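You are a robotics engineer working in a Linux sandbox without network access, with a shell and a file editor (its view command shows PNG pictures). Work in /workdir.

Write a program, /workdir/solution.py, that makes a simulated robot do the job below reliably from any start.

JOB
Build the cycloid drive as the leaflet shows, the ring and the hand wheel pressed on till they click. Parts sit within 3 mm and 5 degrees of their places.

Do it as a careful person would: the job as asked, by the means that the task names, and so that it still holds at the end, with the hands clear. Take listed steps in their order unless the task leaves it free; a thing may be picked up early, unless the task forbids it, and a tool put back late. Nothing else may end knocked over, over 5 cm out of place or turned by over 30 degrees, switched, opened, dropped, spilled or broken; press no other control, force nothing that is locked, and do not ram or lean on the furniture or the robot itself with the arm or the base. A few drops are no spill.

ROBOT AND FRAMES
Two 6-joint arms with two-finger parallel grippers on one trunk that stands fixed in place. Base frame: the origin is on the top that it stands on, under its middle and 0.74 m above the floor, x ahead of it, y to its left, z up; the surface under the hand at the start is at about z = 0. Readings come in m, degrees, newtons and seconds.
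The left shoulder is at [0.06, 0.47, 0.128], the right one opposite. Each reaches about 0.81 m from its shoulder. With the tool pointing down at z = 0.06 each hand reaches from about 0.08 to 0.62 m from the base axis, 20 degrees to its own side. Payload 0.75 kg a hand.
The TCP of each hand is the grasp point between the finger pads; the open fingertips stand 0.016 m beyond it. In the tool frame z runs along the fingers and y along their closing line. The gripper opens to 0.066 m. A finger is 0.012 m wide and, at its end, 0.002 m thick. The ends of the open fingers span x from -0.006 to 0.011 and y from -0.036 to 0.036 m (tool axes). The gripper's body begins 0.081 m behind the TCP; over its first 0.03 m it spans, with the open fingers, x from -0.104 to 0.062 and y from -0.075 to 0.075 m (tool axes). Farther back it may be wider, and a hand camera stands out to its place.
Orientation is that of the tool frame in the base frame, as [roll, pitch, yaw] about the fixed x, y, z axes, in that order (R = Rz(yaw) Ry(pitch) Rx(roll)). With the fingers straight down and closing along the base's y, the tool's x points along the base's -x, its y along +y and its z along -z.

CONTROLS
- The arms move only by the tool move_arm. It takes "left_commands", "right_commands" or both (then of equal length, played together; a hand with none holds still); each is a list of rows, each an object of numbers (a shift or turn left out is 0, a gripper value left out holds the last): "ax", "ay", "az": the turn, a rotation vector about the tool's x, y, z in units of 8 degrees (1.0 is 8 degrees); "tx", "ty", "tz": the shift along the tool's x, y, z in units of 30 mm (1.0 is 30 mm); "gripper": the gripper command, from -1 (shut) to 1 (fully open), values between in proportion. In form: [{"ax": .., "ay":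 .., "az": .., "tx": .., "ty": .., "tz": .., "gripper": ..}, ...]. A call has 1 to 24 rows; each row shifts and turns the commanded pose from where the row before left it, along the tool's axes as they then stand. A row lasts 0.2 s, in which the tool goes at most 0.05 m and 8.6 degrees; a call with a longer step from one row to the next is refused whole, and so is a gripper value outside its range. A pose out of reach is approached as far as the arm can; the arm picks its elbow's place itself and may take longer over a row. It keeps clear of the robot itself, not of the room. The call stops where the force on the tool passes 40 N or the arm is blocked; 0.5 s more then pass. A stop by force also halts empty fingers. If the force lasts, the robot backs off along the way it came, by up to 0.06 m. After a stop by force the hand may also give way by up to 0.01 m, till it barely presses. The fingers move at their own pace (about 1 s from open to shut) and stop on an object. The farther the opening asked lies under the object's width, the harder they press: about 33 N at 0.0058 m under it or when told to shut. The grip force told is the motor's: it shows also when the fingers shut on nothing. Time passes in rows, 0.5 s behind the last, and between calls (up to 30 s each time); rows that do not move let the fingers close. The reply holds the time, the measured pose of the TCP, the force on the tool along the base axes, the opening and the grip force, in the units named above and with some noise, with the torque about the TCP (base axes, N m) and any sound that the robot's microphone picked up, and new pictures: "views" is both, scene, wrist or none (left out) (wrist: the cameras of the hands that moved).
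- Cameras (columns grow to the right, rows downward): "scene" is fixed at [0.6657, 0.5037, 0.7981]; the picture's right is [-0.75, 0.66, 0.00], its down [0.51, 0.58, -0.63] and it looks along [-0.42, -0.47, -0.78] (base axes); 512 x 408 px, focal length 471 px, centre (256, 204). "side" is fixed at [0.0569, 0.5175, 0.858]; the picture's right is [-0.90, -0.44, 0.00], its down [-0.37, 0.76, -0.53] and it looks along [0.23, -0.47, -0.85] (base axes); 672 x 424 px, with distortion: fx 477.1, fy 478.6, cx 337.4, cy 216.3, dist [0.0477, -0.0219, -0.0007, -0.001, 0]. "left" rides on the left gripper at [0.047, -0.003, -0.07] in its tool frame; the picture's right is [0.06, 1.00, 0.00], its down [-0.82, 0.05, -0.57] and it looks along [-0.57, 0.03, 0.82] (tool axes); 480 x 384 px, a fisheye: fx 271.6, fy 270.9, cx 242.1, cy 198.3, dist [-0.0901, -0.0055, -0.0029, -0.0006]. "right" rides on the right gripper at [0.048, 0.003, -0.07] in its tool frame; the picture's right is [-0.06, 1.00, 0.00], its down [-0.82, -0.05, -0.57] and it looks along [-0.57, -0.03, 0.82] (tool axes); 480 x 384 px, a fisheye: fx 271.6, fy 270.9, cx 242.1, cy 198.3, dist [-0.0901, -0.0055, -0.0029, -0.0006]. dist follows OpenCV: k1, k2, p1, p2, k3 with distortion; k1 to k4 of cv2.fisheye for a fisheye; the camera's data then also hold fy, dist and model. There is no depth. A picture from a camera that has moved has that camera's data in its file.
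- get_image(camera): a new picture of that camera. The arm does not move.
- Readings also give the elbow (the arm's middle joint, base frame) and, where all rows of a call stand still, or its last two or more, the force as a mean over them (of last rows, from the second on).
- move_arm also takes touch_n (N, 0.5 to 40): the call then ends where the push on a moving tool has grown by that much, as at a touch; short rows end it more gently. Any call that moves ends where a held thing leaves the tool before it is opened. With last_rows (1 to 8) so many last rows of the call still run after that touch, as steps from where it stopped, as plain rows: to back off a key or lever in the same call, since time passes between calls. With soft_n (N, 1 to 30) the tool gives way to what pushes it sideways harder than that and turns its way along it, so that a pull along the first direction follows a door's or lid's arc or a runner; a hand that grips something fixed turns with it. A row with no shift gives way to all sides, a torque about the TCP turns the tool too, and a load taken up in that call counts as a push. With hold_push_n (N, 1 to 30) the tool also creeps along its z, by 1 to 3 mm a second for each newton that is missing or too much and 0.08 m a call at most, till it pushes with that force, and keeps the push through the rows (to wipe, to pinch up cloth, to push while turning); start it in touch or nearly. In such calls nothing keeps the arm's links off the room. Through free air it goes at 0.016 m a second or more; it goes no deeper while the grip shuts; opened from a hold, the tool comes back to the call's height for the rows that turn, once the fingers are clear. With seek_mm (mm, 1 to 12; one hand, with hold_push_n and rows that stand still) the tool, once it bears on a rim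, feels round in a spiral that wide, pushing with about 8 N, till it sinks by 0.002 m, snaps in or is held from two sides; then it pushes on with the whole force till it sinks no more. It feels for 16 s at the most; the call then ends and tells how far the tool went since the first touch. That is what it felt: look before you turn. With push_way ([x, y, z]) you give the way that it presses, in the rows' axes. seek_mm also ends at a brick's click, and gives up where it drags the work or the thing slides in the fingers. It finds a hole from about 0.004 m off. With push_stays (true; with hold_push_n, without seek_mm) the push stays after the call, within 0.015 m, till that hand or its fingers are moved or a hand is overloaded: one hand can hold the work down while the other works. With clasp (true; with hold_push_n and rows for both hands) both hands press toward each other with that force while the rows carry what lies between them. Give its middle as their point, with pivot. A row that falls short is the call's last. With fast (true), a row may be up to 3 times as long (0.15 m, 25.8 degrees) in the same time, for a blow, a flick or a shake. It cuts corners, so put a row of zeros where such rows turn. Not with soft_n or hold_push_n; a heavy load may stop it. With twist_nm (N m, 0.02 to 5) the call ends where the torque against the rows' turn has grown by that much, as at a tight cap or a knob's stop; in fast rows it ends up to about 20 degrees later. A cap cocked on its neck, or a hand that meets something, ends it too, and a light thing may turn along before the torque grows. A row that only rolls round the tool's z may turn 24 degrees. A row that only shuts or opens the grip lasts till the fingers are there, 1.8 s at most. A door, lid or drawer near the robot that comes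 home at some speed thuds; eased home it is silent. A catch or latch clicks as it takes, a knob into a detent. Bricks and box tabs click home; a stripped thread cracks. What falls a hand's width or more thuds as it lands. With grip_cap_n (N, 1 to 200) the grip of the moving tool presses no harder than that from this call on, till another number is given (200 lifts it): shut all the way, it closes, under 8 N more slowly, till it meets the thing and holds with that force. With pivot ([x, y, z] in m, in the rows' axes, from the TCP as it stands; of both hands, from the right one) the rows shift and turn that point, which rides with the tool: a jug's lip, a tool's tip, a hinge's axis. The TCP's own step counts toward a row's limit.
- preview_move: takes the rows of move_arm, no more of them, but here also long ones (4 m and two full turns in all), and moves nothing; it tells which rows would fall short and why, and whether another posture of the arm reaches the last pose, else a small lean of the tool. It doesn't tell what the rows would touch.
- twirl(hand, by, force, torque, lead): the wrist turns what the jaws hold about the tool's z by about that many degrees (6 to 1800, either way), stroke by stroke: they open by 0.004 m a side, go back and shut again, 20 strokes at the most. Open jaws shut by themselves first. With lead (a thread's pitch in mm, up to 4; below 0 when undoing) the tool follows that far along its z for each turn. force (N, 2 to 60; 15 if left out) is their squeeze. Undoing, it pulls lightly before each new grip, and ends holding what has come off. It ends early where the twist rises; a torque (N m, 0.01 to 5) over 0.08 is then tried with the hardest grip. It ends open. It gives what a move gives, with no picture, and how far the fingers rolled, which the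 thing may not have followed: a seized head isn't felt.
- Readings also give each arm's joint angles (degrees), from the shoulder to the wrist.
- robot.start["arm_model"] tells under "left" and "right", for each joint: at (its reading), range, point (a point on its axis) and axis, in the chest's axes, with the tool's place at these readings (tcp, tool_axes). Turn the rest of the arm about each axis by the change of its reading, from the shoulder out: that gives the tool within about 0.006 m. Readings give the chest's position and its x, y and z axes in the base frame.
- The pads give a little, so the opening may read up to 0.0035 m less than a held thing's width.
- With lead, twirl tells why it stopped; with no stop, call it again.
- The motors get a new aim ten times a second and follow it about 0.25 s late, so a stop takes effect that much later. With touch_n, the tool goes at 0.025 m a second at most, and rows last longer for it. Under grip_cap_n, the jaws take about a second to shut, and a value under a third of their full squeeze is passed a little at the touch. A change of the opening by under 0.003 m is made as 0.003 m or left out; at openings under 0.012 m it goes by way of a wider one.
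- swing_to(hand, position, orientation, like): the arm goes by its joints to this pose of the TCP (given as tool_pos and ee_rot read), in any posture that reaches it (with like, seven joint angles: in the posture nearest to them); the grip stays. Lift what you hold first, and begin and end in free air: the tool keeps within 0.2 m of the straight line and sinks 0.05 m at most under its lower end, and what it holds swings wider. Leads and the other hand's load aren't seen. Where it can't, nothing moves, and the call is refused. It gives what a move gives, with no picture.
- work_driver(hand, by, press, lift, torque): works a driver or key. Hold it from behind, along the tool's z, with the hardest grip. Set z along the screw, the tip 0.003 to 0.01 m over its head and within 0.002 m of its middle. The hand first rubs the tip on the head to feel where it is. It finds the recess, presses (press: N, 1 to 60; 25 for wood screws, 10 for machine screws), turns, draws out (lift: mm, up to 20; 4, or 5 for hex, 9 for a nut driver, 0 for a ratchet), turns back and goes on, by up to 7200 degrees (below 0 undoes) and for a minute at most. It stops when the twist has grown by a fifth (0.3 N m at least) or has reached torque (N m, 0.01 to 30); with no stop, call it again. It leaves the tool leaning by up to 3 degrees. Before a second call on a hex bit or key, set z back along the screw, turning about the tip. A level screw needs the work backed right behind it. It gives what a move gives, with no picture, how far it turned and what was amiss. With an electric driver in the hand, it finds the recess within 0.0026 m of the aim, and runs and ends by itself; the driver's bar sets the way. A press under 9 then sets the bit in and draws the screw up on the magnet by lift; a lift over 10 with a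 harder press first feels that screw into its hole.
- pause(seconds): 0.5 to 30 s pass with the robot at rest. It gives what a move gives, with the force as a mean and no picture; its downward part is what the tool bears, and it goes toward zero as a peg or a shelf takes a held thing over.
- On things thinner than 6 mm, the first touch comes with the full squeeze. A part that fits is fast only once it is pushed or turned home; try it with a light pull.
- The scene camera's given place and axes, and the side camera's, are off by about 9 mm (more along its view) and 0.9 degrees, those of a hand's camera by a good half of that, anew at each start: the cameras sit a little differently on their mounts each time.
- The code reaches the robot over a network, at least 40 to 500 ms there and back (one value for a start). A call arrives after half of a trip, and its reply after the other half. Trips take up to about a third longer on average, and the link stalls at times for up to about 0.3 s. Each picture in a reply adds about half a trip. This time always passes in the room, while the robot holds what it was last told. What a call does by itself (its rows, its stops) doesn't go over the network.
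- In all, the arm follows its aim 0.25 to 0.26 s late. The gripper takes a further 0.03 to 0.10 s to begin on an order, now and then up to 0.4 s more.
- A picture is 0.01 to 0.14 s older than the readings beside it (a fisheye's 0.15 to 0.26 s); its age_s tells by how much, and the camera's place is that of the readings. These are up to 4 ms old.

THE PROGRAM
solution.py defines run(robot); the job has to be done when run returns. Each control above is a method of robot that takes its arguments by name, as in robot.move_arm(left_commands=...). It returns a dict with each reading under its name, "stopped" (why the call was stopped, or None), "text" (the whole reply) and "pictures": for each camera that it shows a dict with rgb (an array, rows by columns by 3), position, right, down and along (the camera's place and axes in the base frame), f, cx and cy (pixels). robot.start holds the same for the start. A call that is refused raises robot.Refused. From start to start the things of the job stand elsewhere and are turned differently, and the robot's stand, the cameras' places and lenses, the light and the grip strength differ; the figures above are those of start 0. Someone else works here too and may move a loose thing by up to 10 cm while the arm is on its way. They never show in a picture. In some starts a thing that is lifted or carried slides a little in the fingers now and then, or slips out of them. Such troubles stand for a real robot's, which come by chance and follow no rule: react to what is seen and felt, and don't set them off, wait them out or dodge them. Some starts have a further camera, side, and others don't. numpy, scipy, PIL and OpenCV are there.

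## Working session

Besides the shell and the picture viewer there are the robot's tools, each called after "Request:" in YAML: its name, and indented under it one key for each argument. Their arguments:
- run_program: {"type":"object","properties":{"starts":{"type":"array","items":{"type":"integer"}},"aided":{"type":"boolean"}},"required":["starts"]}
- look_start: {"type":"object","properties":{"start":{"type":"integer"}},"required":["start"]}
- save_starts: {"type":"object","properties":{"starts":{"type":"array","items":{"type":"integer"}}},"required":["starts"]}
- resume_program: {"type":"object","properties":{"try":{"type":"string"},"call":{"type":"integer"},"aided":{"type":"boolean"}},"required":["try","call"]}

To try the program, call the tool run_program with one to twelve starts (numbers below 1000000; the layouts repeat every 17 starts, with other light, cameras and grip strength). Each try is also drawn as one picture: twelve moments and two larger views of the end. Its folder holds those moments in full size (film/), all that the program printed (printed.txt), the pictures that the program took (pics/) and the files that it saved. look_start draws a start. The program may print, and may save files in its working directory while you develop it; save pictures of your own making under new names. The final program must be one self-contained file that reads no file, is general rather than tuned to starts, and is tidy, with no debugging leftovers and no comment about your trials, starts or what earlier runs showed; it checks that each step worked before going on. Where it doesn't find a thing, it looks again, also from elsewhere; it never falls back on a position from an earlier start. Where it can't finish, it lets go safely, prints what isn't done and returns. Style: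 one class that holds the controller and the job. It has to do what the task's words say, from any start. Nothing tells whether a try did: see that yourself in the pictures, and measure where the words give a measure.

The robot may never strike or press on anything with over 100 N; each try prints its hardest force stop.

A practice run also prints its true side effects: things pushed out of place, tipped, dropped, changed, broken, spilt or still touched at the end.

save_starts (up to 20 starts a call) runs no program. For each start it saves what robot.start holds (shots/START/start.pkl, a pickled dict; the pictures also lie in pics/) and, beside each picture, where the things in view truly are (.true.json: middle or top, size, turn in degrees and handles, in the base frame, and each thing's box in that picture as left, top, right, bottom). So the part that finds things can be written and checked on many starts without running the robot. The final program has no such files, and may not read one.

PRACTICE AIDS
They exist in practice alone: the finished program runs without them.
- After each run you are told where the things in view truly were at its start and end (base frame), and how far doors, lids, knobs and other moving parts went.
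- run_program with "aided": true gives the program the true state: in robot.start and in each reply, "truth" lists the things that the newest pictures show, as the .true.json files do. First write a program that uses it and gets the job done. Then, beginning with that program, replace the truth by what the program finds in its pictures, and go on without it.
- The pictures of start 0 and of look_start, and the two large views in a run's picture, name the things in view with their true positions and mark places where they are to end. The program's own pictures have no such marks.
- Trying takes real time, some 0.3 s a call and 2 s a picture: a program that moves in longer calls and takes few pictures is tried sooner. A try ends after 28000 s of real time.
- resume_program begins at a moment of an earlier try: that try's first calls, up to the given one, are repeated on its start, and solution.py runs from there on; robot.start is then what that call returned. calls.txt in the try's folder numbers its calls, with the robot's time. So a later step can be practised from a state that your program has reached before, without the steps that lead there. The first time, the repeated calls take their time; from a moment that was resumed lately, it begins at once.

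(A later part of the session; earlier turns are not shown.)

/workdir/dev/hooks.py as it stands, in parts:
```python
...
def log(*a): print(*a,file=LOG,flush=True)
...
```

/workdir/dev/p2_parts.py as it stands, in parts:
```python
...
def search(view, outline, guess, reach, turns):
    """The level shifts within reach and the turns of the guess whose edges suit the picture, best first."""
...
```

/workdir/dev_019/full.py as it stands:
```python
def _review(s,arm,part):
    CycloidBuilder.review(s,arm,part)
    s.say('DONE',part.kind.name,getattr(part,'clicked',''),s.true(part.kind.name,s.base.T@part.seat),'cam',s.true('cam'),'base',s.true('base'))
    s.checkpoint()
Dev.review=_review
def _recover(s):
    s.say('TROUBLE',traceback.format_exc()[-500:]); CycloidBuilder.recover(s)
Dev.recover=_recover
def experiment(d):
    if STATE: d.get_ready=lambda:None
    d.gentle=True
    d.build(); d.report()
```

```bash
cd /workdir; cat dev/hooks.py; cat dev/build.py; cat dev/full.py; cat dev/lg.sh; cat dev/sf.py; cat dev/ed.py; ls runs | tail -40
```

```text
# ================= dev only
import pickle, time, traceback, base64, zlib
np.set_printoptions(precision=2, suppress=True, linewidth=200)
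NAMES={'drive base':'base','roller':'roller','eccentric cam':'cam','cam bearing':'bearing','lobed disc':'disc','output flange':'flange','pin ring':'ring','hand wheel':'wheel'}
LOG=open('log.txt','w'); VIEWS=[]; FITS=[]; MOVES=[]; EXAMS=[]
def log(*a): print(*a,file=LOG,flush=True)
def show(T): return '%s yaw %.1f tilt %.1f'%((T[:3,3]*1e3).round(1),yaw_of(T)/DEG,tilt_of(T)/DEG)
_fit=fit_pose
def fit_pose(view,outline,guess,cov,spans):
    f=_fit(view,outline,guess,cov,spans)
    if f is not None: f.guess=guess; f.cov=cov
    return f
class Counting:
    def __init__(s,robot): s.robot=robot; s.start=robot.start; s.Refused=robot.Refused; s.n=0; s.truth={}; s.t=0
    def __getattr__(s,name):
        def call(**kw):
            s.n+=1; r=getattr(s.robot,name)(**kw); s.t=r.get("time_s",s.t); s.last=r if "left_force" in r else s.last
            if r.get('truth'): s.truth=r['truth']
            if r.get('stopped'): log('  STOPPED',s.n,r['stopped'])
            for l in r['text'].split('\n'):
                if l and not l.startswith(('time_s','left_','right_','chest ','truth')) and 'joints allow' not in l: log('  TEXT',s.n,l[:240])
            return r
        return call
class Dev(CycloidBuilder):
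    def __init__(s,robot):
        if STATE: s.robot=Counting(robot); s.clicked=s.upset=s.base_lost=False; s.ready=True; s.surveys=2; s.rests=[]
        else: super().__init__(Counting(robot))
        s.t0=time.time()
    def say(s,*a): log('[%d %.0fs]'%(s.robot.n,s.robot.t),*a)
    def true(s,name,T=None):
        c=[t for t in s.robot.truth if NAMES.get(t['name'])==name]
        if not c: return ''
        t=min(c,key=lambda t:0 if T is None else np.linalg.norm(np.array(t['centre'][:2])-T[:2,3]))
        return 'TRUE %s yaw %s tilt %s'%(np.array([*t['centre'][:2],t['foot_top_z'][0]])*1e3,t['yaw'],t['tilt'])
    def look(s,arm):
        v=super().look(arm); v.id=len(VIEWS); s.last_view=v
        VIEWS.append(dict(rgb=cv2.imencode('.png',v.rgb.astype(np.uint8))[1],f=v.f,c=v.c,dist=v.dist,hand=v.hand,q=v.q,gap=v.gap,T=v.T,mount=v.mount,call=s.robot.n,truth=s.robot.truth))
        return v
    def record(s,view,thing,fit,tag):
        if fit is None: s.say('  fit',tag,thing.kind.name,'v%d'%view.id,None); return
        FITS.append(dict(view=view.id,name=thing.kind.name,tag=tag,T=fit.T,edges=fit.edges.astype(np.float32),good=fit.good,guess=fit.guess,cov=fit.cov))
        s.say('  fit#%d'%(len(FITS)-1),tag,thing.kind.name,'v%d'%view.id,'%.2f/%d'%(fit.share,len(fit.good)),'d',untwist(inv(fit.guess)@fit.T)/np.repeat([MM,DEG],3),show(view.T@fit.T),s.true(thing.kind.name,view.T@fit.T))
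    def accept(s,view,thing,fit,mark):
        s.record(view,thing,fit,'acc'); return super().accept(view,thing,fit,mark)
    def drive(s,arm,goals,*a,**k):
        q0=arm.q; lead=arm.lead.copy()
        try: return super().drive(arm,goals,*a,**k)
        finally: MOVES.append((s.robot.n,arm.name,q0,goals[-1],arm.q,lead+friction(arm.name,goals[-1]),k.get('free',True),s.robot.last[arm.name+'_force'],s.robot.last[arm.name+'_wrist_torque']))
    def settle(s,arm,T,point=TIP,*a,**k):
        n=s.robot.n; super().settle(arm,T,point,*a,**k)
        s.say('  settle True',s.robot.n-n,(carry(s.tool(arm),point)-carry(T,point))*1e3,untwist(s.tool(arm)@inv(T))[3:]/DEG)
    def accept_hold(s,view,fit):
        s.record(view,view.arm.held,fit,'held'); return super().accept_hold(view,fit)
    def spy(s,f,*a):
        global fit_pose
        old=fit_pose; got=[]
        def fit_pose(*a): got.append((a[0],old(*a))); return got[-1][1]
        try: return f(*a),got
        finally: fit_pose=old
    def inspect(s,view,part):
        T,got=s.spy(super().inspect,view,part)
        s.record(view,part,got[-1][1],'insp'); s.say('INSPECT',part.kind.name,None if T is None else show(T)); return T
    def calibrate_mount(s,arm):
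        r,got=s.spy(super().calibrate_mount,arm); s.say('MOUNT',arm.name,'%.2f'%got[-1][1].share)
    def measure(s,view,thing):
        r,got=s.spy(super().measure,view,thing)
        if thing.place=='fallen': s.record(view,thing,got[-1][1],'fall')
        return r
    def examine(s,kind,place):
        s.say('EXAMINE',kind.name,place*1e3,'from v%d'%len(VIEWS)); t0=time.process_time(); n=len(VIEWS)
        EXAMS.append(dict(kind=kind.name,place=place,first=n))
        t=super().examine(kind,place); EXAMS[-1].update(last=len(VIEWS),state=s.frozen())
        s.say('EXAMINED',None if t is None else (show(t.T),t.T[:3,2]),'cpu %.0f'%(time.process_time()-t0),[(x['centre'],x['tilt']) for x in s.robot.truth if NAMES.get(x['name'])==kind.name and np.hypot(*(np.array(x['centre'][:2])-place))<0.09]); return t
    def rescue(s,thing):
        p=super().rescue(thing); p.target=thing.T; s.say('RESCUE cost',p.cost); return p
    def set_down(s,arm,wish=None):
        t=arm.held; s.say('SETDOWN',t.kind.name); super().set_down(arm,wish); s.peek(arm); s.say('SET',show(t.T),s.true(t.kind.name,t.T))
    def finish(s,part):
        super().finish(part)
        s.say('DONE',part.kind.name,s.clicked,s.true(part.kind.name,s.base.T@part.seat),'cam',s.true('cam'),'base',s.true('base')); s.checkpoint()
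    def step(s,kind):
        try: super().step(kind)
        except Trouble as t: s.say('TROUBLE',t,'in',[f.name for f in traceback.extract_tb(t.__traceback__)][2:6]); raise
    def free_hands(s):
        super().free_hands(); s.base and s.checkpoint()
    def pick(s,plan):
        s.say('PICK',plan.thing.kind.name,plan.arm.name,'cost %.1f'%plan.cost,show(plan.thing.T),'lean %.0f'%(180-tilt_of(plan.grasp)/DEG),'to',(plan.target[:3,3]*1e3).round())
        ok=super().pick(plan); s.say('picked',ok,plan.arm.gap); return ok
    def lower(s,arm,T,point,push,*a):
        h=super().lower(arm,T,point,push,*a)
        if arm.held and arm.held.kind in (FLANGE,WHEEL): s.peek(arm)
        s.say('  lower %s push %.0f:'%(arm.held.kind.name if arm.held else 'hand',push*1e3),about_z(arm.q[0]).T@(carry(s.tool(arm),point)-carry(T,point))*1e3,'F',s.robot.last[arm.name+'_force'],s.true('cam') if arm.held and arm.held.kind in (FLANGE,WHEEL) else ''); return h
    def peek(s,arm): s.robot.get_image(camera=arm.name)
    def cam_turn(s,cam):
        t=super().cam_turn(cam); s.say('CAMTURN %.1f'%(t/DEG),s.true('cam'),s.true('base')); return t
    def take_stock(s,views):
        super().take_stock(views); s.report(); s.checkpoint()
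    def report(s):
        for a in s.arms: s.say(a.name,'off',s.terms[a.terms][:6]/DEG,'sag',s.terms[a.terms][6:12]/DEG,'mount',s.terms[a.terms][12:]/np.repeat([MM,DEG],3),'lead',(a.lead/DEG).T.ravel())
        s.say('leaflet',show(s.leaflet),'base',show(s.base.T))
        s.say('loose',' '.join('%s(%.0f,%.0f,%.0f)'%(t.kind.name,*t.T[:3,3]*1e3) for t in s.loose))
    def frozen(s):
        things=[s.base]+s.loose+s.rests+s.built+[a.held for a in s.arms if a.held]
        for t in things: t.kind=t.kind.name
        blob=pickle.dumps({k:v for k,v in vars(s).items() if k not in('robot','drop','views','t0','last_view') and not callable(v)})
        for t in things: t.kind=KINDS[t.kind]
        return blob
    def checkpoint(s):
        open('state_%d.pkl'%s.robot.n,'wb').write(s.frozen()); s.say('CHECKPOINT')
    def restore(s,blob):
        vars(s).update(pickle.loads(zlib.decompress(base64.b64decode(blob))))
        for t in [s.base]+s.loose+s.rests+s.built+[a.held for a in s.arms if a.held]: t.kind=KINDS[t.kind]
        for t in [s.base]+s.loose: t.place='table'
        for t in s.built: t.place='base'; t.checked=getattr(t,'checked',True)
        s.ready=True
        s.note(s.robot.start)
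def run(robot):
    d=Dev(robot)
    try:
        if STATE: d.restore(STATE)
        experiment(d)
    except Exception: log(traceback.format_exc()); print(traceback.format_exc()[-600:])
    finally:
        pickle.dump((VIEWS,FITS,MOVES),open('dev.pkl','wb')); pickle.dump(EXAMS,open('exams.pkl','wb')); print('calls',d.robot.n,'t',d.robot.t,'real',round(time.time()-d.t0),'cpu',round(time.process_time()))
import sys,zlib,base64,glob
src=''.join(open(f).read() for f in sorted(glob.glob('/workdir/dev/p[0-9]_*.py')))
if len(sys.argv)>1:
    state=base64.b64encode(zlib.compress(open(sys.argv[2],'rb').read())).decode() if len(sys.argv)>2 else ''
    src+=open('/workdir/dev/hooks.py').read()+f'STATE={state!r}\n'+open(sys.argv[1]).read()
compile(src,'solution.py','exec'); open('/workdir/solution.py','w').write(src); print(len(src.split('\n')),'lines')
def experiment(d):
    d.run(); d.report()
#!/bin/bash
# lg.sh run from_call to_call [grep -v pattern]
awk -v a=$2 -v b=$3 '/^\[/{n=substr($1,2)+0} n>=a&&n<=b' /workdir/runs/$1*/log.txt | grep -vE "${4:-^$}" | sed -E 's/  +/ /g; s/\[ /[/g; s/ yaw / y/g; s/ tilt / t/g; s/ [0-9]+s\]/]/' | cut -c1-${5:-170}
# show fits: run, filter expression on (i,f), scale, size, cols [, raw]
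import sys; sys.path.insert(0,'dev')
from lib import *
V,F,M=load(sys.argv[1]); sc=float(sys.argv[3]); size=int(sys.argv[4]); ims=[]
for i,f in enumerate(F):
    if eval(sys.argv[2],dict(i=i,**f)):
        v=mkview(V[f['view']]); im=paint(v,None if len(sys.argv)>6 else f['edges'].astype(float),f['T'],f['good'],sc)
        im=crop(im,v,f['T'],sc,size,KINDS[f['name']].height*MM/2) if size else im
        im=cv2.rotate(im,cv2.ROTATE_180); cv2.putText(im,f"{i} {f['tag']} {f['good'].mean():.2f}",(3,14),0,.45,(0,255,255),1); ims.append(im)
sheet(ims,int(sys.argv[5]))
P1,P2,P3,P4=('/workdir/dev/p1_tools.py','/workdir/dev/p2_parts.py','/workdir/dev/p3_class.py','/workdir/dev/p4_job.py')
H='/workdir/dev/hooks.py'
def sub(path,old,new):
    s=open(path).read(); assert s.count(old)==1,(path,old[:60],s.count(old)); open(path,'w').write(s.replace(old,new))
def between(path,a,b,new):
    s=open(path).read(); assert s.count(a)==1,(a,s.count(a)); i=s.index(a); j=s.index(b,i) if b else len(s); open(path,'w').write(s[:i]+new+s[j:])
019_start103
019_start105
019_start108
019_start113
019_start114
019_start115
019_start116
019_start117
019_start118
019_start121
019_start123
020_start121
021_start125
021_start126
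021_start127
021_start128
021_start129
021_start130
021_start131
021_start132
022_start133
022_start134
022_start135
022_start136
022_start137
022_start138
022_start139
022_start140
022_start141
022_start142
022_start143
022_start144
023_start134
023_start135
023_start136
023_start138
023_start140
023_start141
023_start143
023_start144
```

```bash
cd /workdir; python3 dev/build.py; cat dev/e9.py; grep -nE "TROUBLE|PICK|picked|STOPPED|DONE|EXAMIN|RESCUE|SET" runs/023_start144/log.txt | sed -E 's/  +/ /g' | cut -c1-200 | tail -70
```

```text
1846 lines
def experiment(d):
    rng=np.random.default_rng(int(abs(d.robot.start['pictures']['left']['rgb'].sum()))); done=set()
    def thread(arm,mouth,point,leeway,watch,pecks):
        if arm.held and leeway<0.0006:
            kind=arm.held.kind; key=(kind.name,len(d.built),leeway)
            for n in range(0 if key in done else 2 if kind is ROLLER else 12 if kind is WHEEL else 6):
                done.add(key)
                r,t=rng.choice([-1.5,-1.0,-0.5,0,0.5]),rng.choice([0,0,0,-0.5,0.5]); x,y,_=about_z(arm.q[0])@[r*MM,t*MM,0]
                d.settle(arm,pose((x,y,0.004))@mouth(),point,2.5*leeway,2*MM); watch()
                swing=tilt_of(d.tool(arm)@arm.held.in_hand)/DEG
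                d.settle(arm,pose((x,y,0.003))@mouth(),point,leeway,1.5*MM)
                e0=about_z(arm.q[0]).T@(carry(d.tool(arm),point)-carry(mouth(),point))*1e3; hs=[]; c0=d.true('cam')
                for push in (0.005,0.008):
                    hs.append(d.lower(arm,pose((x,y,0))@mouth(),point,push,0.0011)*1e3)
                    if hs[-1]<-2: break
                e1=about_z(arm.q[0]).T@(carry(d.tool(arm),point)-carry(mouth(),point))*1e3
                d.rise(arm,0.005-min(hs[-1],0)*MM); d.peek(arm)
                d.say('PECK',repr(dict(kind=kind.name,leeway=leeway,arm=arm.name,n=n,r=float(r),t=float(t),e0=e0.round(2).tolist(),e1=e1.round(2).tolist(),hs=np.round(hs,1).tolist(),swing=round(float(swing),1),lean=round(float(180-tilt_of(d.tool(arm))/DEG)),q=(arm.q/DEG).round().tolist(),c0=c0,c1=d.true('cam'))))
                if n%4==3: d.anchor(arm)
        return Dev.thread(d,arm,mouth,point,leeway,watch,pecks)
    d.thread=thread
    d.run(); d.report()
60:[129 256s] PICK roller left cost 0.0 [150.5 3.1 -0.7] yaw -0.0 tilt 0.1 lean 0 to [ 90. 159. 10.]
69:[143 282s] picked True 0.0149
95:[169 325s] DONE roller False TRUE [ 94. 161. 10.] yaw -55.0 tilt 0 cam TRUE [ 183. -252. 0.] yaw -59.0 tilt 0 base TRUE [139. 158. 0.] yaw 176.0 tilt 0
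97:[169 325s] PICK roller left cost 0.4 [303. 162.6 0. ] yaw 0.0 tilt 0.0 lean 0 to [147. 200. 10.]
106:[184 352s] picked True 0.0149
132:[211 398s] DONE roller False TRUE [146. 113. 10.] yaw -164.0 tilt 0 cam TRUE [ 183. -252. 0.] yaw -59.0 tilt 0 base TRUE [139. 158. 0.] yaw 176.0 tilt 0
134:[211 398s] PICK roller left cost 0.9 [341.7 41.3 0.2] yaw 0.0 tilt 0.2 lean 7 to [148. 201. 10.]
143:[226 428s] picked True 0.0149
169:[252 473s] DONE roller False TRUE [108. 125. 10.] yaw 12.0 tilt 0 cam TRUE [ 183. -252. 0.] yaw -59.0 tilt 0 base TRUE [139. 158. 0.] yaw 176.0 tilt 0
171:[252 473s] PICK roller left cost 1.1 [139.3 285.8 0. ] yaw -0.0 tilt 0.0 lean 7 to [148. 200. 11.]
181:[266 498s] picked True 0.0149
207:[294 544s] DONE roller False TRUE [152. 201. 10.] yaw 102.0 tilt 0 cam TRUE [ 183. -252. 0.] yaw -59.0 tilt 0 base TRUE [139. 158. 0.] yaw 176.0 tilt 0
209:[294 544s] PICK roller left cost 1.0 [183.1 343.4 0.5] yaw 0.0 tilt 0.1 lean 7 to [109. 194. 9.]
218:[308 568s] picked True 0.0149
244:[342 624s] DONE roller False TRUE [113. 195. 10.] yaw -29.0 tilt 0 cam TRUE [ 183. -252. 0.] yaw -59.0 tilt 0 base TRUE [139. 158. 0.] yaw 176.0 tilt 0
246:[342 624s] PICK roller left cost 4.7 [57.5 49.9 0. ] yaw -0.0 tilt 0.0 lean 14 to [176. 174. 10.]
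256:[361 655s] picked True 0.0149
282:[390 704s] DONE roller False TRUE [181. 174. 10.] yaw -18.0 tilt 0 cam TRUE [ 183. -252. 0.] yaw -59.0 tilt 0 base TRUE [139. 158. 0.] yaw 176.0 tilt 0
284:[390 704s] PICK cam right cost 7.2 [ 178.7 -248.9 0. ] yaw -53.9 tilt 0.0 lean 21 to [135. 157. 10.]
293:[407 738s] picked True 0.0109
349:[476 857s] DONE cam False TRUE [135. 159. 10.] yaw 168.0 tilt 0 cam TRUE [135. 159. 10.] yaw 168.0 tilt 0 base TRUE [139. 158. 0.] yaw 176.0 tilt 0
351:[476 857s] PICK bearing left cost 1.7 [334.7 -26.7 0. ] yaw 0.0 tilt 0.0 lean 7 to [131. 158. 10.]
360:[494 895s] picked True 0.0307
476:[645 1162s] DONE bearing False TRUE [135. 159. 10.] yaw 89.0 tilt 0 cam TRUE [136. 159. 10.] yaw 153.0 tilt 0 base TRUE [139. 158. 0.] yaw 176.0 tilt 0
478:[645 1162s] PICK disc right cost 7.5 [ 253.5 -159.7 9. ] yaw -30.4 tilt 0.0 lean 21 to [132. 158. 10.]
487:[667 1206s] TROUBLE the disc is not held as it should be in ['add_part', 'pick', 'pick', 'check_grip']
489:[671 1212s] EXAMINE disc [135.92 157.62] from v129
493:[683 1238s] EXAMINED None cpu 1 []
494:[727 1311s] EXAMINE disc [ 249.43 -160.86] from v146
495:[737 1336s] EXAMINED ('[ 249.3 -160.5 8.6] yaw 32.5 tilt 0.5', array([-0.01, 0. , 1. ])) cpu 9 [([0.253, -0.161, 0.014], 0)]
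496:[737 1336s] PICK disc right cost 6.9 [ 249.3 -160.5 9. ] yaw 32.5 tilt 0.0 lean 21 to [131. 158. 11.]
504:[754 1373s] TROUBLE the disc is not held as it should be in ['add_part', 'pick', 'pick', 'check_grip']
506:[758 1379s] EXAMINE disc [134.62 157.42] from v152
510:[770 1405s] EXAMINED None cpu 1 []
511:[814 1476s] EXAMINE disc [ 247. -158.43] from v169
512:[824 1500s] EXAMINED ('[ 246.1 -159.8 8.3] yaw 33.6 tilt 0.4', array([-0.01, 0. , 1. ])) cpu 9 [([0.25, -0.16, 0.014], 0)]
513:[824 1500s] PICK disc right cost 6.9 [ 246.1 -159.8 9. ] yaw 33.6 tilt 0.0 lean 21 to [131. 158. 10.]
522:[841 1538s] TROUBLE the disc is not held as it should be in ['add_part', 'pick', 'pick', 'check_grip']
524:[845 1544s] EXAMINE disc [134.43 157.6 ] from v175
528:[857 1570s] EXAMINED None cpu 1 []
529:[901 1640s] EXAMINE disc [ 244.57 -158.43] from v192
530:[911 1664s] EXAMINED ('[ 243.7 -160.3 8.2] yaw 34.9 tilt 0.6', array([-0.01, 0. , 1. ])) cpu 9 [([0.248, -0.161, 0.014], 0)]
531:[911 1664s] PICK disc right cost 6.9 [ 243.7 -160.3 9. ] yaw 34.9 tilt 0.0 lean 21 to [131. 158. 11.]
540:[932 1707s] TROUBLE the disc is not held as it should be in ['add_part', 'pick', 'pick', 'check_grip']
542:[936 1713s] EXAMINE disc [134.58 157.64] from v198
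546:[948 1739s] EXAMINED None cpu 1 []
547:[992 1812s] EXAMINE disc [ 242.14 -158.43] from v215
548:[1002 1838s] EXAMINED ('[ 242. -159.4 8.3] yaw 36.5 tilt 0.5', array([-0.01, 0. , 1. ])) cpu 10 [([0.246, -0.159, 0.014], 0)]
549:[1002 1838s] PICK disc right cost 6.9 [ 242. -159.4 9. ] yaw 36.5 tilt 0.0 lean 21 to [131. 158. 10.]
559: STOPPED 1021 stopped in row 4 (right hand): the held thing left the tool; the commanded pose is now the measured one
561:[1021 1878s] TROUBLE the right arm was stopped: stopped in row 4 (right hand): the held thing left the tool; the commanded pose is now the measured one in ['add_part', 'pick', 'pick', 'rise']
563:[1025 1884s] EXAMINE disc [134.55 157.72] from v222
567:[1037 1910s] EXAMINED None cpu 1 []
568:[1081 1982s] EXAMINE disc [ 247. -148.71] from v239
569:[1091 2006s] EXAMINED ('[ 247.1 -153. 8.1] yaw 31.1 tilt 0.6', array([-0.01, -0. , 1. ])) cpu 10 [([0.252, -0.153, 0.014], 0)]
570:[1091 2006s] PICK disc right cost 7.0 [ 247.1 -153. 9. ] yaw 31.1 tilt 0.0 lean 21 to [131. 158. 11.]
580: STOPPED 1113 stopped in row 4 (right hand): the held thing left the tool; the commanded pose is now the measured one
582:[1113 2058s] TROUBLE the right arm was stopped: stopped in row 4 (right hand): the held thing left the tool; the commanded pose is now the measured one in ['add_part', 'pick', 'pick', 'rise']
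584:[1117 2064s] EXAMINE disc [134.47 157.54] from v246
588:[1130 2094s] EXAMINED None cpu 1 []
589:[1174 2165s] EXAMINE disc [ 249.43 -160.86] from v263
590:[1184 2189s] EXAMINED ('[ 248.9 -162.4 8.2] yaw 33.5 tilt 0.6', array([-0.01, 0. , 1. ])) cpu 11 [([0.254, -0.163, 0.014], 0)]
591:[1184 2189s] PICK disc right cost 6.9 [ 248.9 -162.4 9. ] yaw 33.5 tilt 0.0 lean 21 to [131. 158. 10.]
600:[1200 2228s] TROUBLE the disc is not held as it should be in ['add_part', 'pick', 'pick', 'check_grip']
602:[1204 2234s] EXAMINE disc [134.22 157.67] from v269
606:[1216 2260s] EXAMINED None cpu 1 []
607:[1260 2333s] EXAMINE disc [ 249.43 -158.43] from v286
608:[1270 2358s] EXAMINED ('[ 248.4 -159.9 8. ] yaw 34.3 tilt 0.5', array([-0.01, 0. , 1. ])) cpu 10 [([0.253, -0.16, 0.014], 0)]
609:[1270 2358s] PICK disc right cost 6.9 [ 248.4 -159.9 9. ] yaw 34.3 tilt 0.0 lean 21 to [131. 158. 11.]
618:[1286 2396s] TROUBLE the disc is not held as it should be in ['add_part', 'pick', 'pick', 'check_grip']
```

```bash
cd /workdir; dev/lg.sh 023_start144 645 672; dev/lg.sh 023_start144 737 755; python3 dev/sf.py 023_start144 "name=='disc' and view>=124 and view<=152 and tag=='acc'" 1.5 420 4
```

```text
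[645] fit#176 acc base v125 0.76/264 d [0.03 0.11 0.19 -0.17 -0.18 0.02] [135.9 157.6 0.2] y176.8 t0.2 TRUE [139. 158. 0.] y176.0 t0
[645] fit#177 insp bearing v125 0.96/104 d [-0.46 0.91 -2.02 -0.04 -0.09 -0. ] [132.4 158.8 8.2] y-23.2 t0.1 TRUE [135. 159. 10.] y89.0 t0
[645] INSPECT bearing [-0.5 0.9 -2. ] y0.0 t0.1
[645] DONE bearing False TRUE [135. 159. 10.] y89.0 t0 cam TRUE [136. 159. 10.] y153.0 t0 base TRUE [139. 158. 0.] y176.0 t0
[645] CHECKPOINT
[645] PICK disc right cost 7.5 [253.5 -159.7 9. ] y-30.4 t0.0 lean 21 to [132. 158. 10.]
[652] fit#178 acc disc v126 0.87/534 d [-0.62 0.08 0.35 0.06 -0.17 0.19] [252. -161. 9.4] y-29.8 t0.2 TRUE [256. -160. 9.] y-90.0 t0
[656] settle True 3 [0. 1.28 -0.95] [0.43 0.43 -0.05]
[657] fit#179 acc disc v127 0.92/463 d [0.52 -0.93 0.73 0.12 -0.05 -0.03] [251.8 -162.2 9.7] y-29.9 t0.1 TRUE [255. -161. 9.] y-90.0 t0
[659] settle True 2 [0.16 0.1 0.23] [-0.32 0.36 -0.12]
[660] lower hand push 5: [1.68 -0.58 -1.37] F [0.0, 0.3, 8.2] 
[661] lower hand push 8: [2.58 -1.46 -2.16] F [-1.7, 0.6, 10.0] 
[665] settle True 4 [0.95 0.09 2.23] [0.08 -0.11 0.17]
[666] fit#180 acc disc v128 0.93/444 d [-0.16 -0.9 0.55 -0.13 0.01 0.02] [251.3 -162.3 9.5] y-29.8 t0.1 TRUE [255. -161. 9.] y-90.0 t0
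[667] TROUBLE the disc is not held as it should be in ['add_part', 'pick', 'pick', 'check_grip']
[671] CHECKPOINT
[671] EXAMINE disc [135.92 157.62] from v129
[737] EXAMINED ('[249.3 -160.5 8.6] y32.5 t0.5', array([-0.01, 0. , 1. ])) cpu 9 [([0.253, -0.161, 0.014], 0)]
[737] PICK disc right cost 6.9 [249.3 -160.5 9. ] y32.5 t0.0 lean 21 to [131. 158. 11.]
[740] fit#184 acc disc v149 0.85/533 d [0.55 -0.79 0.09 0.01 -0.13 2.46] [249.4 -161.5 9.1] y-27.5 t0.1 TRUE [253. -161. 9.] y-88.0 t0
[742] settle True 1 [0.15 0.36 0.18] [0.05 -0.18 -0.07]
[743] fit#185 acc disc v150 0.92/458 d [0.49 -0.41 0.45 0.06 -0.03 0.01] [249.6 -162.1 9.5] y-27.5 t0.1 TRUE [253. -161. 9.] y-88.0 t0
[746] settle True 3 [0.18 0.41 1.15] [-0.16 -0.51 -0.08]
[748] lower hand push 5: [1.69 -0.34 -2.02] F [-0.7, 0.5, 6.1] 
[752] settle True 4 [0.24 0.77 2.17] [-0.08 -0.58 0.24]
[753] fit#186 acc disc v151 0.93/444 d [-1.04 0.16 0.45 -0.01 -0.16 -0.07] [248.6 -161.2 9.4] y-27.6 t0.2 TRUE [252. -160. 9.] y-88.0 t0
[754] TROUBLE the disc is not held as it should be in ['add_part', 'pick', 'pick', 'check_grip']
```

View /workdir/dev/g.png

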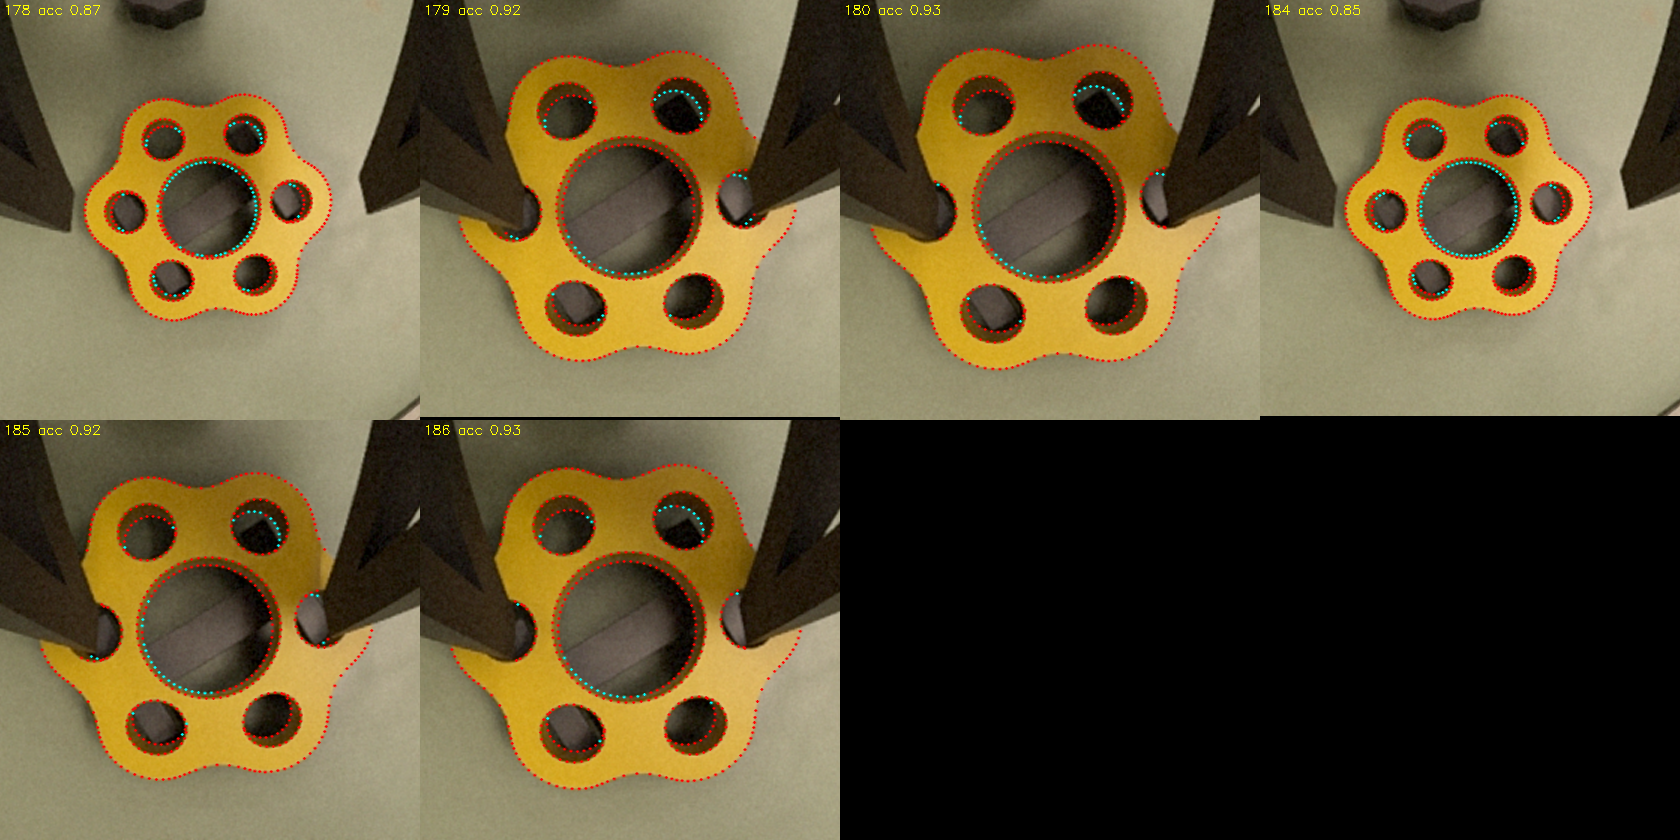

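```bash
cd /workdir; cat > dev/t10.py <<'E'
import glob,re,sys
kind=sys.argv[1]
for f in sorted(glob.glob('runs/0[12]*/log.txt')):
    L=open(f).read().split('\n')
    for i,l in enumerate(L):
        m=re.search(r'PICK %s (\w+) cost ([\d.]+) .*lean (\d+)'%kind,l)
        if m:
            out=[];res=''
            for k in L[i+1:i+80]:
                if 'lower hand' in k: out.append(re.search(r'\[\s*(\S+)\s+(\S+)\s+(\S+?)\s*\] F',k).group(3))
                if 'settle' in k: last=re.search(r'settle True \d+ \[\s*(\S+)\s+(\S+)\s+(\S+?)\s*\]',k); last=last and last.group(3)
                if 'picked' in k or 'TROUBLE' in k: res=k.split(']',1)[1][:40]; break
            print(m.group(3),f[5:17],m.group(1),m.group(2),out,last,res)
E
python3 dev/t10.py disc | sort -n | awk '$2>="017"' | cut -c1-150
```

```text
0 017_start11/ right 0.3 [] -1.24  picked False 0.066
0 017_start11/ right 0.3 [] 0.6  picked True 0.0435
0 017_start11/ right 0.4 [] None  TROUBLE ~~~~~~~~~~~~^^^^^^
0 017_start15/ right 0.3 [] 0.01  picked True 0.0436
0 018_start102 right 0.3 ['-1.1', '-5.02'] -0.52  picked True 0.0436
0 018_start106 right 0.4 ['-6.11'] -0.49  picked True 0.0437
0 018_start108 right 0.3 ['-4.64'] 0.2  picked True 0.0432
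0 018_start111 right 0.3 ['-5.38'] -0.2  picked True 0.0437
0 018_start113 right 0.3 ['-4.64'] -0.14  picked True 0.0437
0 019_start102 right 0.3 ['-4.08'] 0.12  picked True 0.0429
0 019_start102 right 0.6 ['-4.76'] -0.56  picked True 0.0436
0 019_start103 right 0.3 ['-5.34'] -0.15  picked True 0.0435
0 019_start113 right 0.3 ['-5.18'] -0.07  picked True 0.0437
0 019_start114 right 0.7 ['-4.85'] -0.65  picked True 0.0437
0 019_start116 right 0.3 ['-4.28'] -0.08  picked True 0.0437
0 019_start117 right 0.3 ['-5.03'] -0.83  picked True 0.0437
0 019_start123 right 0.4 ['-3.87'] 0.33  picked True 0.0436
0 021_start125 right 0.3 ['-4.11'] 0.09  picked True 0.043
0 021_start128 right 0.1 ['-5.02'] 0.46  picked True 0.0428
0 021_start128 right 0.3 ['-5.12'] -0.81  picked True 0.044
0 021_start128 right 0.4 [] 0.46  picked False 0.0585
0 021_start130 right 0.3 ['-0.1', '0.08', '-5.43'] 0.65  picked True 0.0435
0 021_start131 right 0.3 ['0.29', '0.18', '-3.98'] 0.22  picked True 0.0429
0 022_start133 right 0.3 ['-5.71'] -0.21  picked True 0.0436
0 022_start134 right 0.3 ['-4.52'] -0.32  picked True 0.0435
0 022_start136 right 0.3 ['-4.81'] -0.61  picked True 0.0432
0 022_start137 right 0.3 ['-5.11'] 0.61  picked True 0.0435
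0 022_start140 right 0.4 ['-4.33'] 0.15  picked True 0.0437
0 022_start142 right 0.3 ['-5.11'] -0.79  picked True 0.0436
0 022_start143 left 0.6 ['-5.42'] 0.12  picked True 0.0433
0 022_start143 left 0.9 ['-4.42'] -0.22  picked True 0.0437
0 023_start134 right 0.3 ['-5.13'] 0.26  picked True 0.0435
0 023_start135 left 0.9 ['-4.9'] -0.7  picked True 0.0438
0 023_start136 right 0.3 ['-5.13'] -0.55  picked True 0.043
0 023_start140 right 0.4 ['-4.45'] -0.25  picked True 0.0437
5 022_start143 left 0.2 ['-5.29'] -0.26  picked True 0.0441
7 017_start2/l right 0.9 [] -0.31  picked False 0.066
7 017_start2/l right 0.9 [] -0.7  picked False 0.066
7 017_start2/l right 0.9 [] 0.72  picked False 0.066
7 017_start2/l right 0.9 [] None  TROUBLE ~~~~~~~~~~~~^^^^^^
7 017_start2/l right 0.9 [] None  TROUBLE ~~~~~~~~~~~~^^^^^^
7 017_start2/l right 1.0 [] -1.12  picked False 0.066
7 018_start104 right 0.8 ['-4.11'] 0.39  picked True 0.0441
7 018_start107 right 0.8 ['-2.97'] 0.78  picked True 0.0439
7 018_start109 left 1.3 ['-4.43'] 0.07  picked True 0.0438
7 018_start112 right 0.8 ['-4.26'] 0.24  picked True 0.0443
7 019_start105 right 1.7 ['-4.14'] 0.09  picked True 0.0435
7 019_start115 right 0.7 ['-4.46'] -0.26  picked True 0.0442
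7 021_start126 left 0.8 ['-4.72'] -0.52  picked True 0.0441
7 021_start132 right 0.7 ['-4.42'] -0.22  picked True 0.044
7 022_start138 right 0.8 ['0.39', '0.53', '0.43', '0.49', '-3.5'] 0.32  picked True 0.0437
7 022_start139 right 1.8 ['-4.04'] 0.16  picked True 0.0435
7 022_start141 right 0.8 ['-3.24'] -0.03  picked True 0.0443
7 022_start143 left 1.4 ['-2.08'] 3.09  picked True 0.0433
7 023_start138 right 0.7 ['-4.05'] 0.65  picked True 0.0437
7 023_start141 right 0.8 ['-3.15'] -0.1  picked True 0.0444
7 023_start143 left 1.3 ['-0.44', '-0.13', '-2.63'] 2.84  picked True 0.0422
14 018_start110 right 2.9 ['-3.32'] None  picked True 0.0445
14 019_start118 right 4.7 ['-3.63'] 0.57  picked True 0.0439
14 021_start127 right 3.0 ['-3.28'] 0.93  picked True 0.0443
14 022_start135 right 4.6 ['-1.06', '-3.78'] 0.32  picked True 0.0443
14 022_start144 right 3.0 ['-2.75'] 1.04  picked True 0.0442
14 023_start135 right 4.8 ['-4.11'] 0.25  picked True 0.0443
21 023_start144 right 6.9 ['-1.8', '-2.02'] 2.26  TROUBLE the disc is not held as it shou
21 023_start144 right 6.9 ['-1.82', '-2.13'] 2.07  TROUBLE the disc is not held as it shou
21 023_start144 right 6.9 ['-1.86', '-2.16'] 2.32  TROUBLE the disc is not held as it shou
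21 023_start144 right 6.9 ['-1.93', '-2.14'] 2.04  TROUBLE the disc is not held as it shou
21 023_start144 right 6.9 ['-1.99', '-2.31'] 2.06  TROUBLE the right arm was stopped: stop
21 023_start144 right 6.9 ['-2.02'] 2.17  TROUBLE the disc is not held as it shou
21 023_start144 right 7.0 ['-1.93', '-2.03'] 2.23  TROUBLE the right arm was stopped: stop
21 023_start144 right 7.5 ['-1.37', '-2.16'] 2.23  TROUBLE the disc is not held as it shou
```

```bash
cd /workdir; grep -hE "acc base" runs/02[23]*/log.txt | grep -oE "v[0-9]+ [0-9.]+/[0-9]+" | awk '{split($2,a,"/"); b=int(a[1]*20)/20; h[b]++} END{for(k in h) print k,h[k]}' | sort -n; grep -E "acc base v[0-9]+ 0\.([0-4]|5[0-7])" runs/02[23]*/log.txt | sed -E 's/  +/ /g; s/\[ /[/g; s/ yaw / y/g; s/ tilt / t/g; s/ [0-9]+s\]/]/; s/runs.//; s/.log.txt//' | cut -c1-190
```

```text
0.05 4
0.1 3
0.15 5
0.2 8
0.25 4
0.3 16
0.35 9
0.4 2
0.45 3
0.5 3
0.55 4
0.6 21
0.65 59
0.7 139
0.75 256
0.8 428
0.85 501
0.9 351
0.95 213
022_start134:[53] fit#1 acc base v16 0.24/344 d [10.7 6.49 4.39 -0.63 -3.57 -1.35] [371.4 -69.7 4.4] y86.5 t3.6 TRUE [398. -72. 0.] y91.0 t0
022_start135:[669] fit#172 acc base v130 0.56/210 d [-0.16 0.44 -0.05 0.02 0.34 0.09] [374.2 48.4 -0. ] y-106.7 t0.3 TRUE [370. 55. 0.] y-106.0 t0
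022_start135:[688] fit#174 acc base v131 0.57/212 d [-0.49 0.19 0.05 0.05 0.32 0.09] [374.1 48.8 0. ] y-106.7 t0.3 TRUE [370. 55. 0.] y-106.0 t0
022_start139:[53] fit#1 acc base v16 0.25/346 d [1.7 -7.42 2.31 1.05 -1. 1.64] [369.6 35.7 2.3] y152.0 t1.4 TRUE [362. 28. 0.] y151.0 t0
022_start140:[54] fit#1 acc base v16 0.10/340 d [-0.25 -2.72 -5.59 -1.46 -0.42 2.07] [321.6 -24.9 -5.6] y-86.2 t1.5 TRUE [305. -44. 0.] y-92.0 t0
022_start141:[75] fit#7 acc base v22 0.11/347 d [4.22 2.27 -0.2 1.52 -2.4 5.76] [211.8 67.4 -0.2] y93.0 t2.8 TRUE [223. 58. 0.] y86.0 t0
022_start142:[54] fit#1 acc base v16 0.53/344 d [-1.09 7.14 -2.23 -1.9 -1.74 11.17] [241.5 30.6 -2.2] y100.7 t2.6 TRUE [242. 17. 0.] y-170.0 t0
022_start143:[78] fit#8 acc base v23 0.18/352 d [-5.96 2.87 5.37 -1.41 0.64 1.92] [301. 95.1 5.4] y-75.1 t1.5 TRUE [291. 91. 0.] y-77.0 t0
022_start143:[543] fit#150 acc base v120 0.49/216 d [-0.08 0.27 0.91 0.08 -0.01 0.13] [295.8 88.2 0.9] y-77.1 t0.1 TRUE [291. 88. 0.] y-77.0 t0
022_start143:[601] fit#152 acc base v133 0.36/289 d [1.76 3.2 -0.07 0.06 0.13 8.36] [9.7 37.1 -0.1] y87.9 t0.1 TRUE [291. 88. 0.] y-77.0 t0
022_start143:[601] fit#153 acc base v125 0.40/110 d [1.31 -2.43 0.04 -0.04 0.1 -2.08] [-79. 489.2 0. ] y132.6 t0.1 TRUE [291. 88. 0.] y-77.0 t0
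022_start143:[601] fit#154 acc base v132 0.34/121 d [2.55 -1.45 0.13 0. 0.11 -4.35] [104.6 -429. 0.1] y-0.3 t0.1 TRUE [291. 88. 0.] y-77.0 t0
022_start143:[601] fit#155 acc base v124 0.20/211 d [-0.39 -0.56 0.4 0.1 0.16 0.69] [-13.4 -34.1 0.4] y68.6 t0.2 TRUE [291. 88. 0.] y-77.0 t0
022_start144:[54] fit#1 acc base v16 0.22/335 d [1.1 -1.41 -0.33 0.06 0.77 -0.02] [180. 108.1 -0.3] y178.0 t0.8 TRUE [201. 106. 0.] y176.0 t0
023_start134:[53] fit#1 acc base v16 0.25/344 d [10.36 5.15 4.83 -0.48 -3.93 -1.34] [371.6 -69.7 4.8] y86.6 t4.0 TRUE [398. -72. 0.] y91.0 t0
023_start135:[75] fit#7 acc base v22 0.16/350 d [2.34 -10.72 0.13 -6.25 -2.84 1.7 ] [369.1 45.9 0.1] y-105.3 t6.9 TRUE [370. 55. 0.] y-106.0 t0
023_start135:[785] fit#193 acc base v160 0.53/168 d [1.86 0.88 0.21 -0.22 0.05 -0.22] [374.9 45.7 0.2] y-107.2 t0.2 TRUE [367. 48. 0.] y-107.0 t0
023_start135:[845] fit#195 acc base v173 0.46/298 d [-0.47 0.18 1.78 -0.25 0.02 -1.11] [-156.7 -305.3 1.8] y-90.8 t0.3 TRUE [367. 48. 0.] y-107.0 t0
023_start135:[845] fit#196 acc base v166 0.33/289 d [-0.95 -2.45 0.49 -0.17 0.13 -0.99] [34.8 -65.4 0.5] y28.3 t0.2 TRUE [367. 48. 0.] y-107.0 t0
023_start135:[845] fit#197 acc base v175 0.34/255 d [-1.4 -1.35 0.05 -0.06 -0.07 -1.48] [-156.1 -250.8 0.1] y178.8 t0.1 TRUE [367. 48. 0.] y-107.0 t0
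023_start135:[845] fit#198 acc base v165 0.40/114 d [0.27 -0.65 0.21 0.07 -0.06 -2.04] [101.9 443.1 0.2] y-45.3 t0.1 TRUE [367. 48. 0.] y-107.0 t0
023_start138:[54] fit#1 acc base v16 0.09/319 d [5.84 -2.85 16.05 -1.95 -2.76 2.54] [391. -2. 16.1] y-31.0 t3.4 TRUE [326. 28. 0.] y-39.0 t0
023_start140:[54] fit#1 acc base v16 0.06/340 d [-3.13 -3.03 0.93 -2.31 1.16 0.52] [321.4 -23.1 0.9] y-87.9 t2.6 TRUE [305. -44. 0.] y-92.0 t0
023_start141:[75] fit#7 acc base v22 0.12/347 d [4.36 2.21 -0.18 0.52 -2.08 5.92] [211.9 67.8 -0.2] y93.1 t2.1 TRUE [223. 58. 0.] y86.0 t0
023_start143:[54] fit#1 acc base v16 0.05/346 d [0.05 -3.24 -8.71 -3.37 0.05 -0.4 ] [304.6 105.1 -8.7] y-73.9 t3.4 TRUE [291. 91. 0.] y-77.0 t0
023_start143:[936] fit#234 acc base v161 0.52/266 d [0.02 -0.24 -0.12 -0.05 0.2 -0.08] [299.5 90.5 -0.1] y-76.2 t0.2 TRUE [293. 90. 0.] y-76.0 t0
023_start143:[983] fit#235 acc base v173 0.38/289 d [0.57 3.64 -0.04 -0.01 0.07 11.11] [9.9 40.1 -0. ] y88.8 t0.1 TRUE [293. 90. 0.] y-76.0 t0
023_start143:[983] fit#236 acc base v165 0.37/112 d [0. 6.09 1.12 -0.11 0.07 -5.43] [-80.7 485.6 1.1] y37.5 t0.1 TRUE [293. 90. 0.] y-76.0 t0
023_start143:[983] fit#237 acc base v172 0.33/112 d [0.27 -0.77 0.12 -0.01 0.04 -1.19] [92. -440.1 0.1] y134.6 t0.0 TRUE [293. 90. 0.] y-76.0 t0
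023_start143:[983] fit#238 acc base v164 0.18/214 d [1.4 2.72 -0.04 -0.08 0.05 1.52] [-12.7 -34.5 -0. ] y163.4 t0.1 TRUE [293. 90. 0.] y-76.0 t0
023_start143:[1032] fit#239 acc base v188 0.32/284 d [-2.35 -1.01 -0.28 -0.04 -0.05 -2.12] [-18.8 17.8 -0.3] y-89.9 t0.1 TRUE [293. 90. 0.] y-76.0 t0
023_start143:[1032] fit#240 acc base v189 0.32/245 d [-0.04 0.67 0.2 -0.09 0.04 0.27] [-148.5 -254.4 0.2] y-90.4 t0.1 TRUE [293. 90. 0.] y-76.0 t0
023_start143:[1032] fit#241 acc base v179 0.35/144 d [-1.38 0.14 0.25 -0.05 -0.12 -1.19] [87.7 434.7 0.3] y-45.4 t0.1 TRUE [293. 90. 0.] y-76.0 t0
023_start143:[1032] fit#242 acc base v186 0.21/175 d [-4.97 -2.32 0.42 0.13 -0.05 -3.21] [3.7 38.7 0.4] y-91.0 t0.1 TRUE [293. 90. 0.] y-76.0 t0
023_start143:[1081] fit#243 acc base v193 0.23/292 d [-0.48 1.78 0.04 -0.21 0.07 -0.48] [-16.9 -41.2 0. ] y-27.3 t0.2 TRUE [293. 90. 0.] y-76.0 t0
023_start143:[1081] fit#244 acc base v201 0.29/164 d [0.81 -4.03 0.57 0.14 0.02 -4.87] [22.8 41.6 0.6] y160.0 t0.1 TRUE [293. 90. 0.] y-76.0 t0
023_start143:[1081] fit#245 acc base v195 0.31/135 d [-0.7 1.07 -0.1 -0.05 0.05 1.63] [89.4 436.5 -0.1] y-45.5 t0.1 TRUE [293. 90. 0.] y-76.0 t0
023_start143:[1081] fit#246 acc base v200 0.19/293 d [-0.59 0.96 0.33 0. 0.01 2.08] [13.7 46.9 0.3] y-7.3 t0.0 TRUE [293. 90. 0.] y-76.0 t0
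023_start143:[1130] fit#247 acc base v215 0.36/289 d [1.79 3.74 0.13 -0.06 0.09 8.04] [9.5 39. 0.1] y88.7 t0.1 TRUE [293. 90. 0.] y-76.0 t0
023_start143:[1130] fit#248 acc base v207 0.46/114 d [0.99 4.78 0.69 -0.09 0.05 -1.14] [-79.1 487.8 0.7] y41.7 t0.1 TRUE [293. 90. 0.] y-76.0 t0
023_start143:[1130] fit#249 acc base v214 0.39/103 d [-0.94 -2.83 0.16 0.05 -0.02 1.84] [94.8 -442.1 0.2] y44.7 t0.1 TRUE [293. 90. 0.] y-76.0 t0
023_start143:[1130] fit#250 acc base v206 0.20/224 d [1.14 -2.02 -0.15 -0.03 0.07 -3.34] [-14.1 -34.4 -0.2] y-111.4 t0.1 TRUE [293. 90. 0.] y-76.0 t0
023_start143:[1179] fit#251 acc base v230 0.35/285 d [-0.57 0.38 0.97 -0.48 -0.27 -3.02] [-17.1 15.1 1. ] y179.2 t0.6 TRUE [293. 90. 0.] y-76.0 t0
023_start143:[1179] fit#252 acc base v231 0.33/246 d [-1.08 1.51 0.35 -0.16 0.07 0.35] [-147.7 -255.4 0.4] y-90.3 t0.2 TRUE [293. 90. 0.] y-76.0 t0
023_start143:[1179] fit#253 acc base v221 0.36/146 d [-1.28 0.16 0.41 -0.03 -0.12 -0.78] [87.8 434.7 0.4] y-45.0 t0.1 TRUE [293. 90. 0.] y-76.0 t0
023_start143:[1179] fit#254 acc base v228 0.27/159 d [-1.79 -0.61 -0.41 -0.06 -0.12 -0.57] [6.2 48.7 -0.4] y10.4 t0.1 TRUE [293. 90. 0.] y-76.0 t0
023_start143:[1228] fit#255 acc base v243 0.30/176 d [-1.96 2.97 0.2 -0.25 -0.28 4.58] [14.9 22.9 0.2] y157.8 t0.4 TRUE [293. 90. 0.] y-76.0 t0
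023_start143:[1228] fit#256 acc base v237 0.33/135 d [-0.27 -0.71 0.03 -0.02 0.03 -1.26] [89.3 436.5 0. ] y-45.5 t0.0 TRUE [293. 90. 0.] y-76.0 t0
023_start143:[1228] fit#257 acc base v244 0.30/131 d [-2.54 -1.52 0.08 0. 0.01 -2.26] [105.7 -429.7 0.1] y90.0 t0.0 TRUE [293. 90. 0.] y-76.0 t0
023_start143:[1228] fit#258 acc base v242 0.18/296 d [3.18 1.21 0.16 -0.09 -0.08 3.35] [13.6 46.6 0.2] y81.1 t0.1 TRUE [293. 90. 0.] y-76.0 t0
023_start143:[1277] fit#259 acc base v257 0.30/288 d [2.17 3. 0.21 -0. 0.09 9.48] [9.6 39.8 0.2] y87.2 t0.1 TRUE [293. 90. 0.] y-76.0 t0
023_start143:[1277] fit#260 acc base v249 0.37/123 d [1.54 2.51 -0.21 0.01 -0.06 -5.01] [-76. 480.8 -0.2] y-142.1 t0.1 TRUE [293. 90. 0.] y-76.0 t0
023_start143:[1277] fit#261 acc base v256 0.33/123 d [0.79 2.02 -0.03 -0.09 -0.01 -2.81] [105.9 -428.4 -0. ] y-90.6 t0.1 TRUE [293. 90. 0.] y-76.0 t0
023_start143:[1277] fit#262 acc base v248 0.21/211 d [-3.58 1.49 0.34 0.03 0.04 -5.11] [-12.2 -35.1 0.3] y69.7 t0.1 TRUE [293. 90. 0.] y-76.0 t0
023_start143:[1326] fit#263 acc base v272 0.34/285 d [-2.41 -0.21 0.37 -0.43 -0.16 0.15] [-17.9 16. 0.4] y179.5 t0.5 TRUE [293. 90. 0.] y-76.0 t0
023_start143:[1326] fit#264 acc base v273 0.32/247 d [-1.13 1.05 0.27 -0.12 0.07 0.1 ] [-148. -255.3 0.3] y-90.6 t0.1 TRUE [293. 90. 0.] y-76.0 t0
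023_start143:[1326] fit#265 acc base v263 0.34/144 d [1.77 -0.47 0.2 0.01 0. -3.08] [92.8 437.6 0.2] y45.6 t0.0 TRUE [293. 90. 0.] y-76.0 t0
023_start143:[1326] fit#266 acc base v270 0.21/188 d [2.24 0.83 -0.43 0.04 0.05 -1.83] [4. 32.9 -0.4] y-179.6 t0.1 TRUE [293. 90. 0.] y-76.0 t0
023_start144:[56] fit#2 acc base v17 0.09/315 d [0.56 -1.88 0.87 0.21 -0.35 0.02] [193.4 109.1 0.9] y175.9 t0.4 TRUE [139. 158. 0.] y176.0 t0
```

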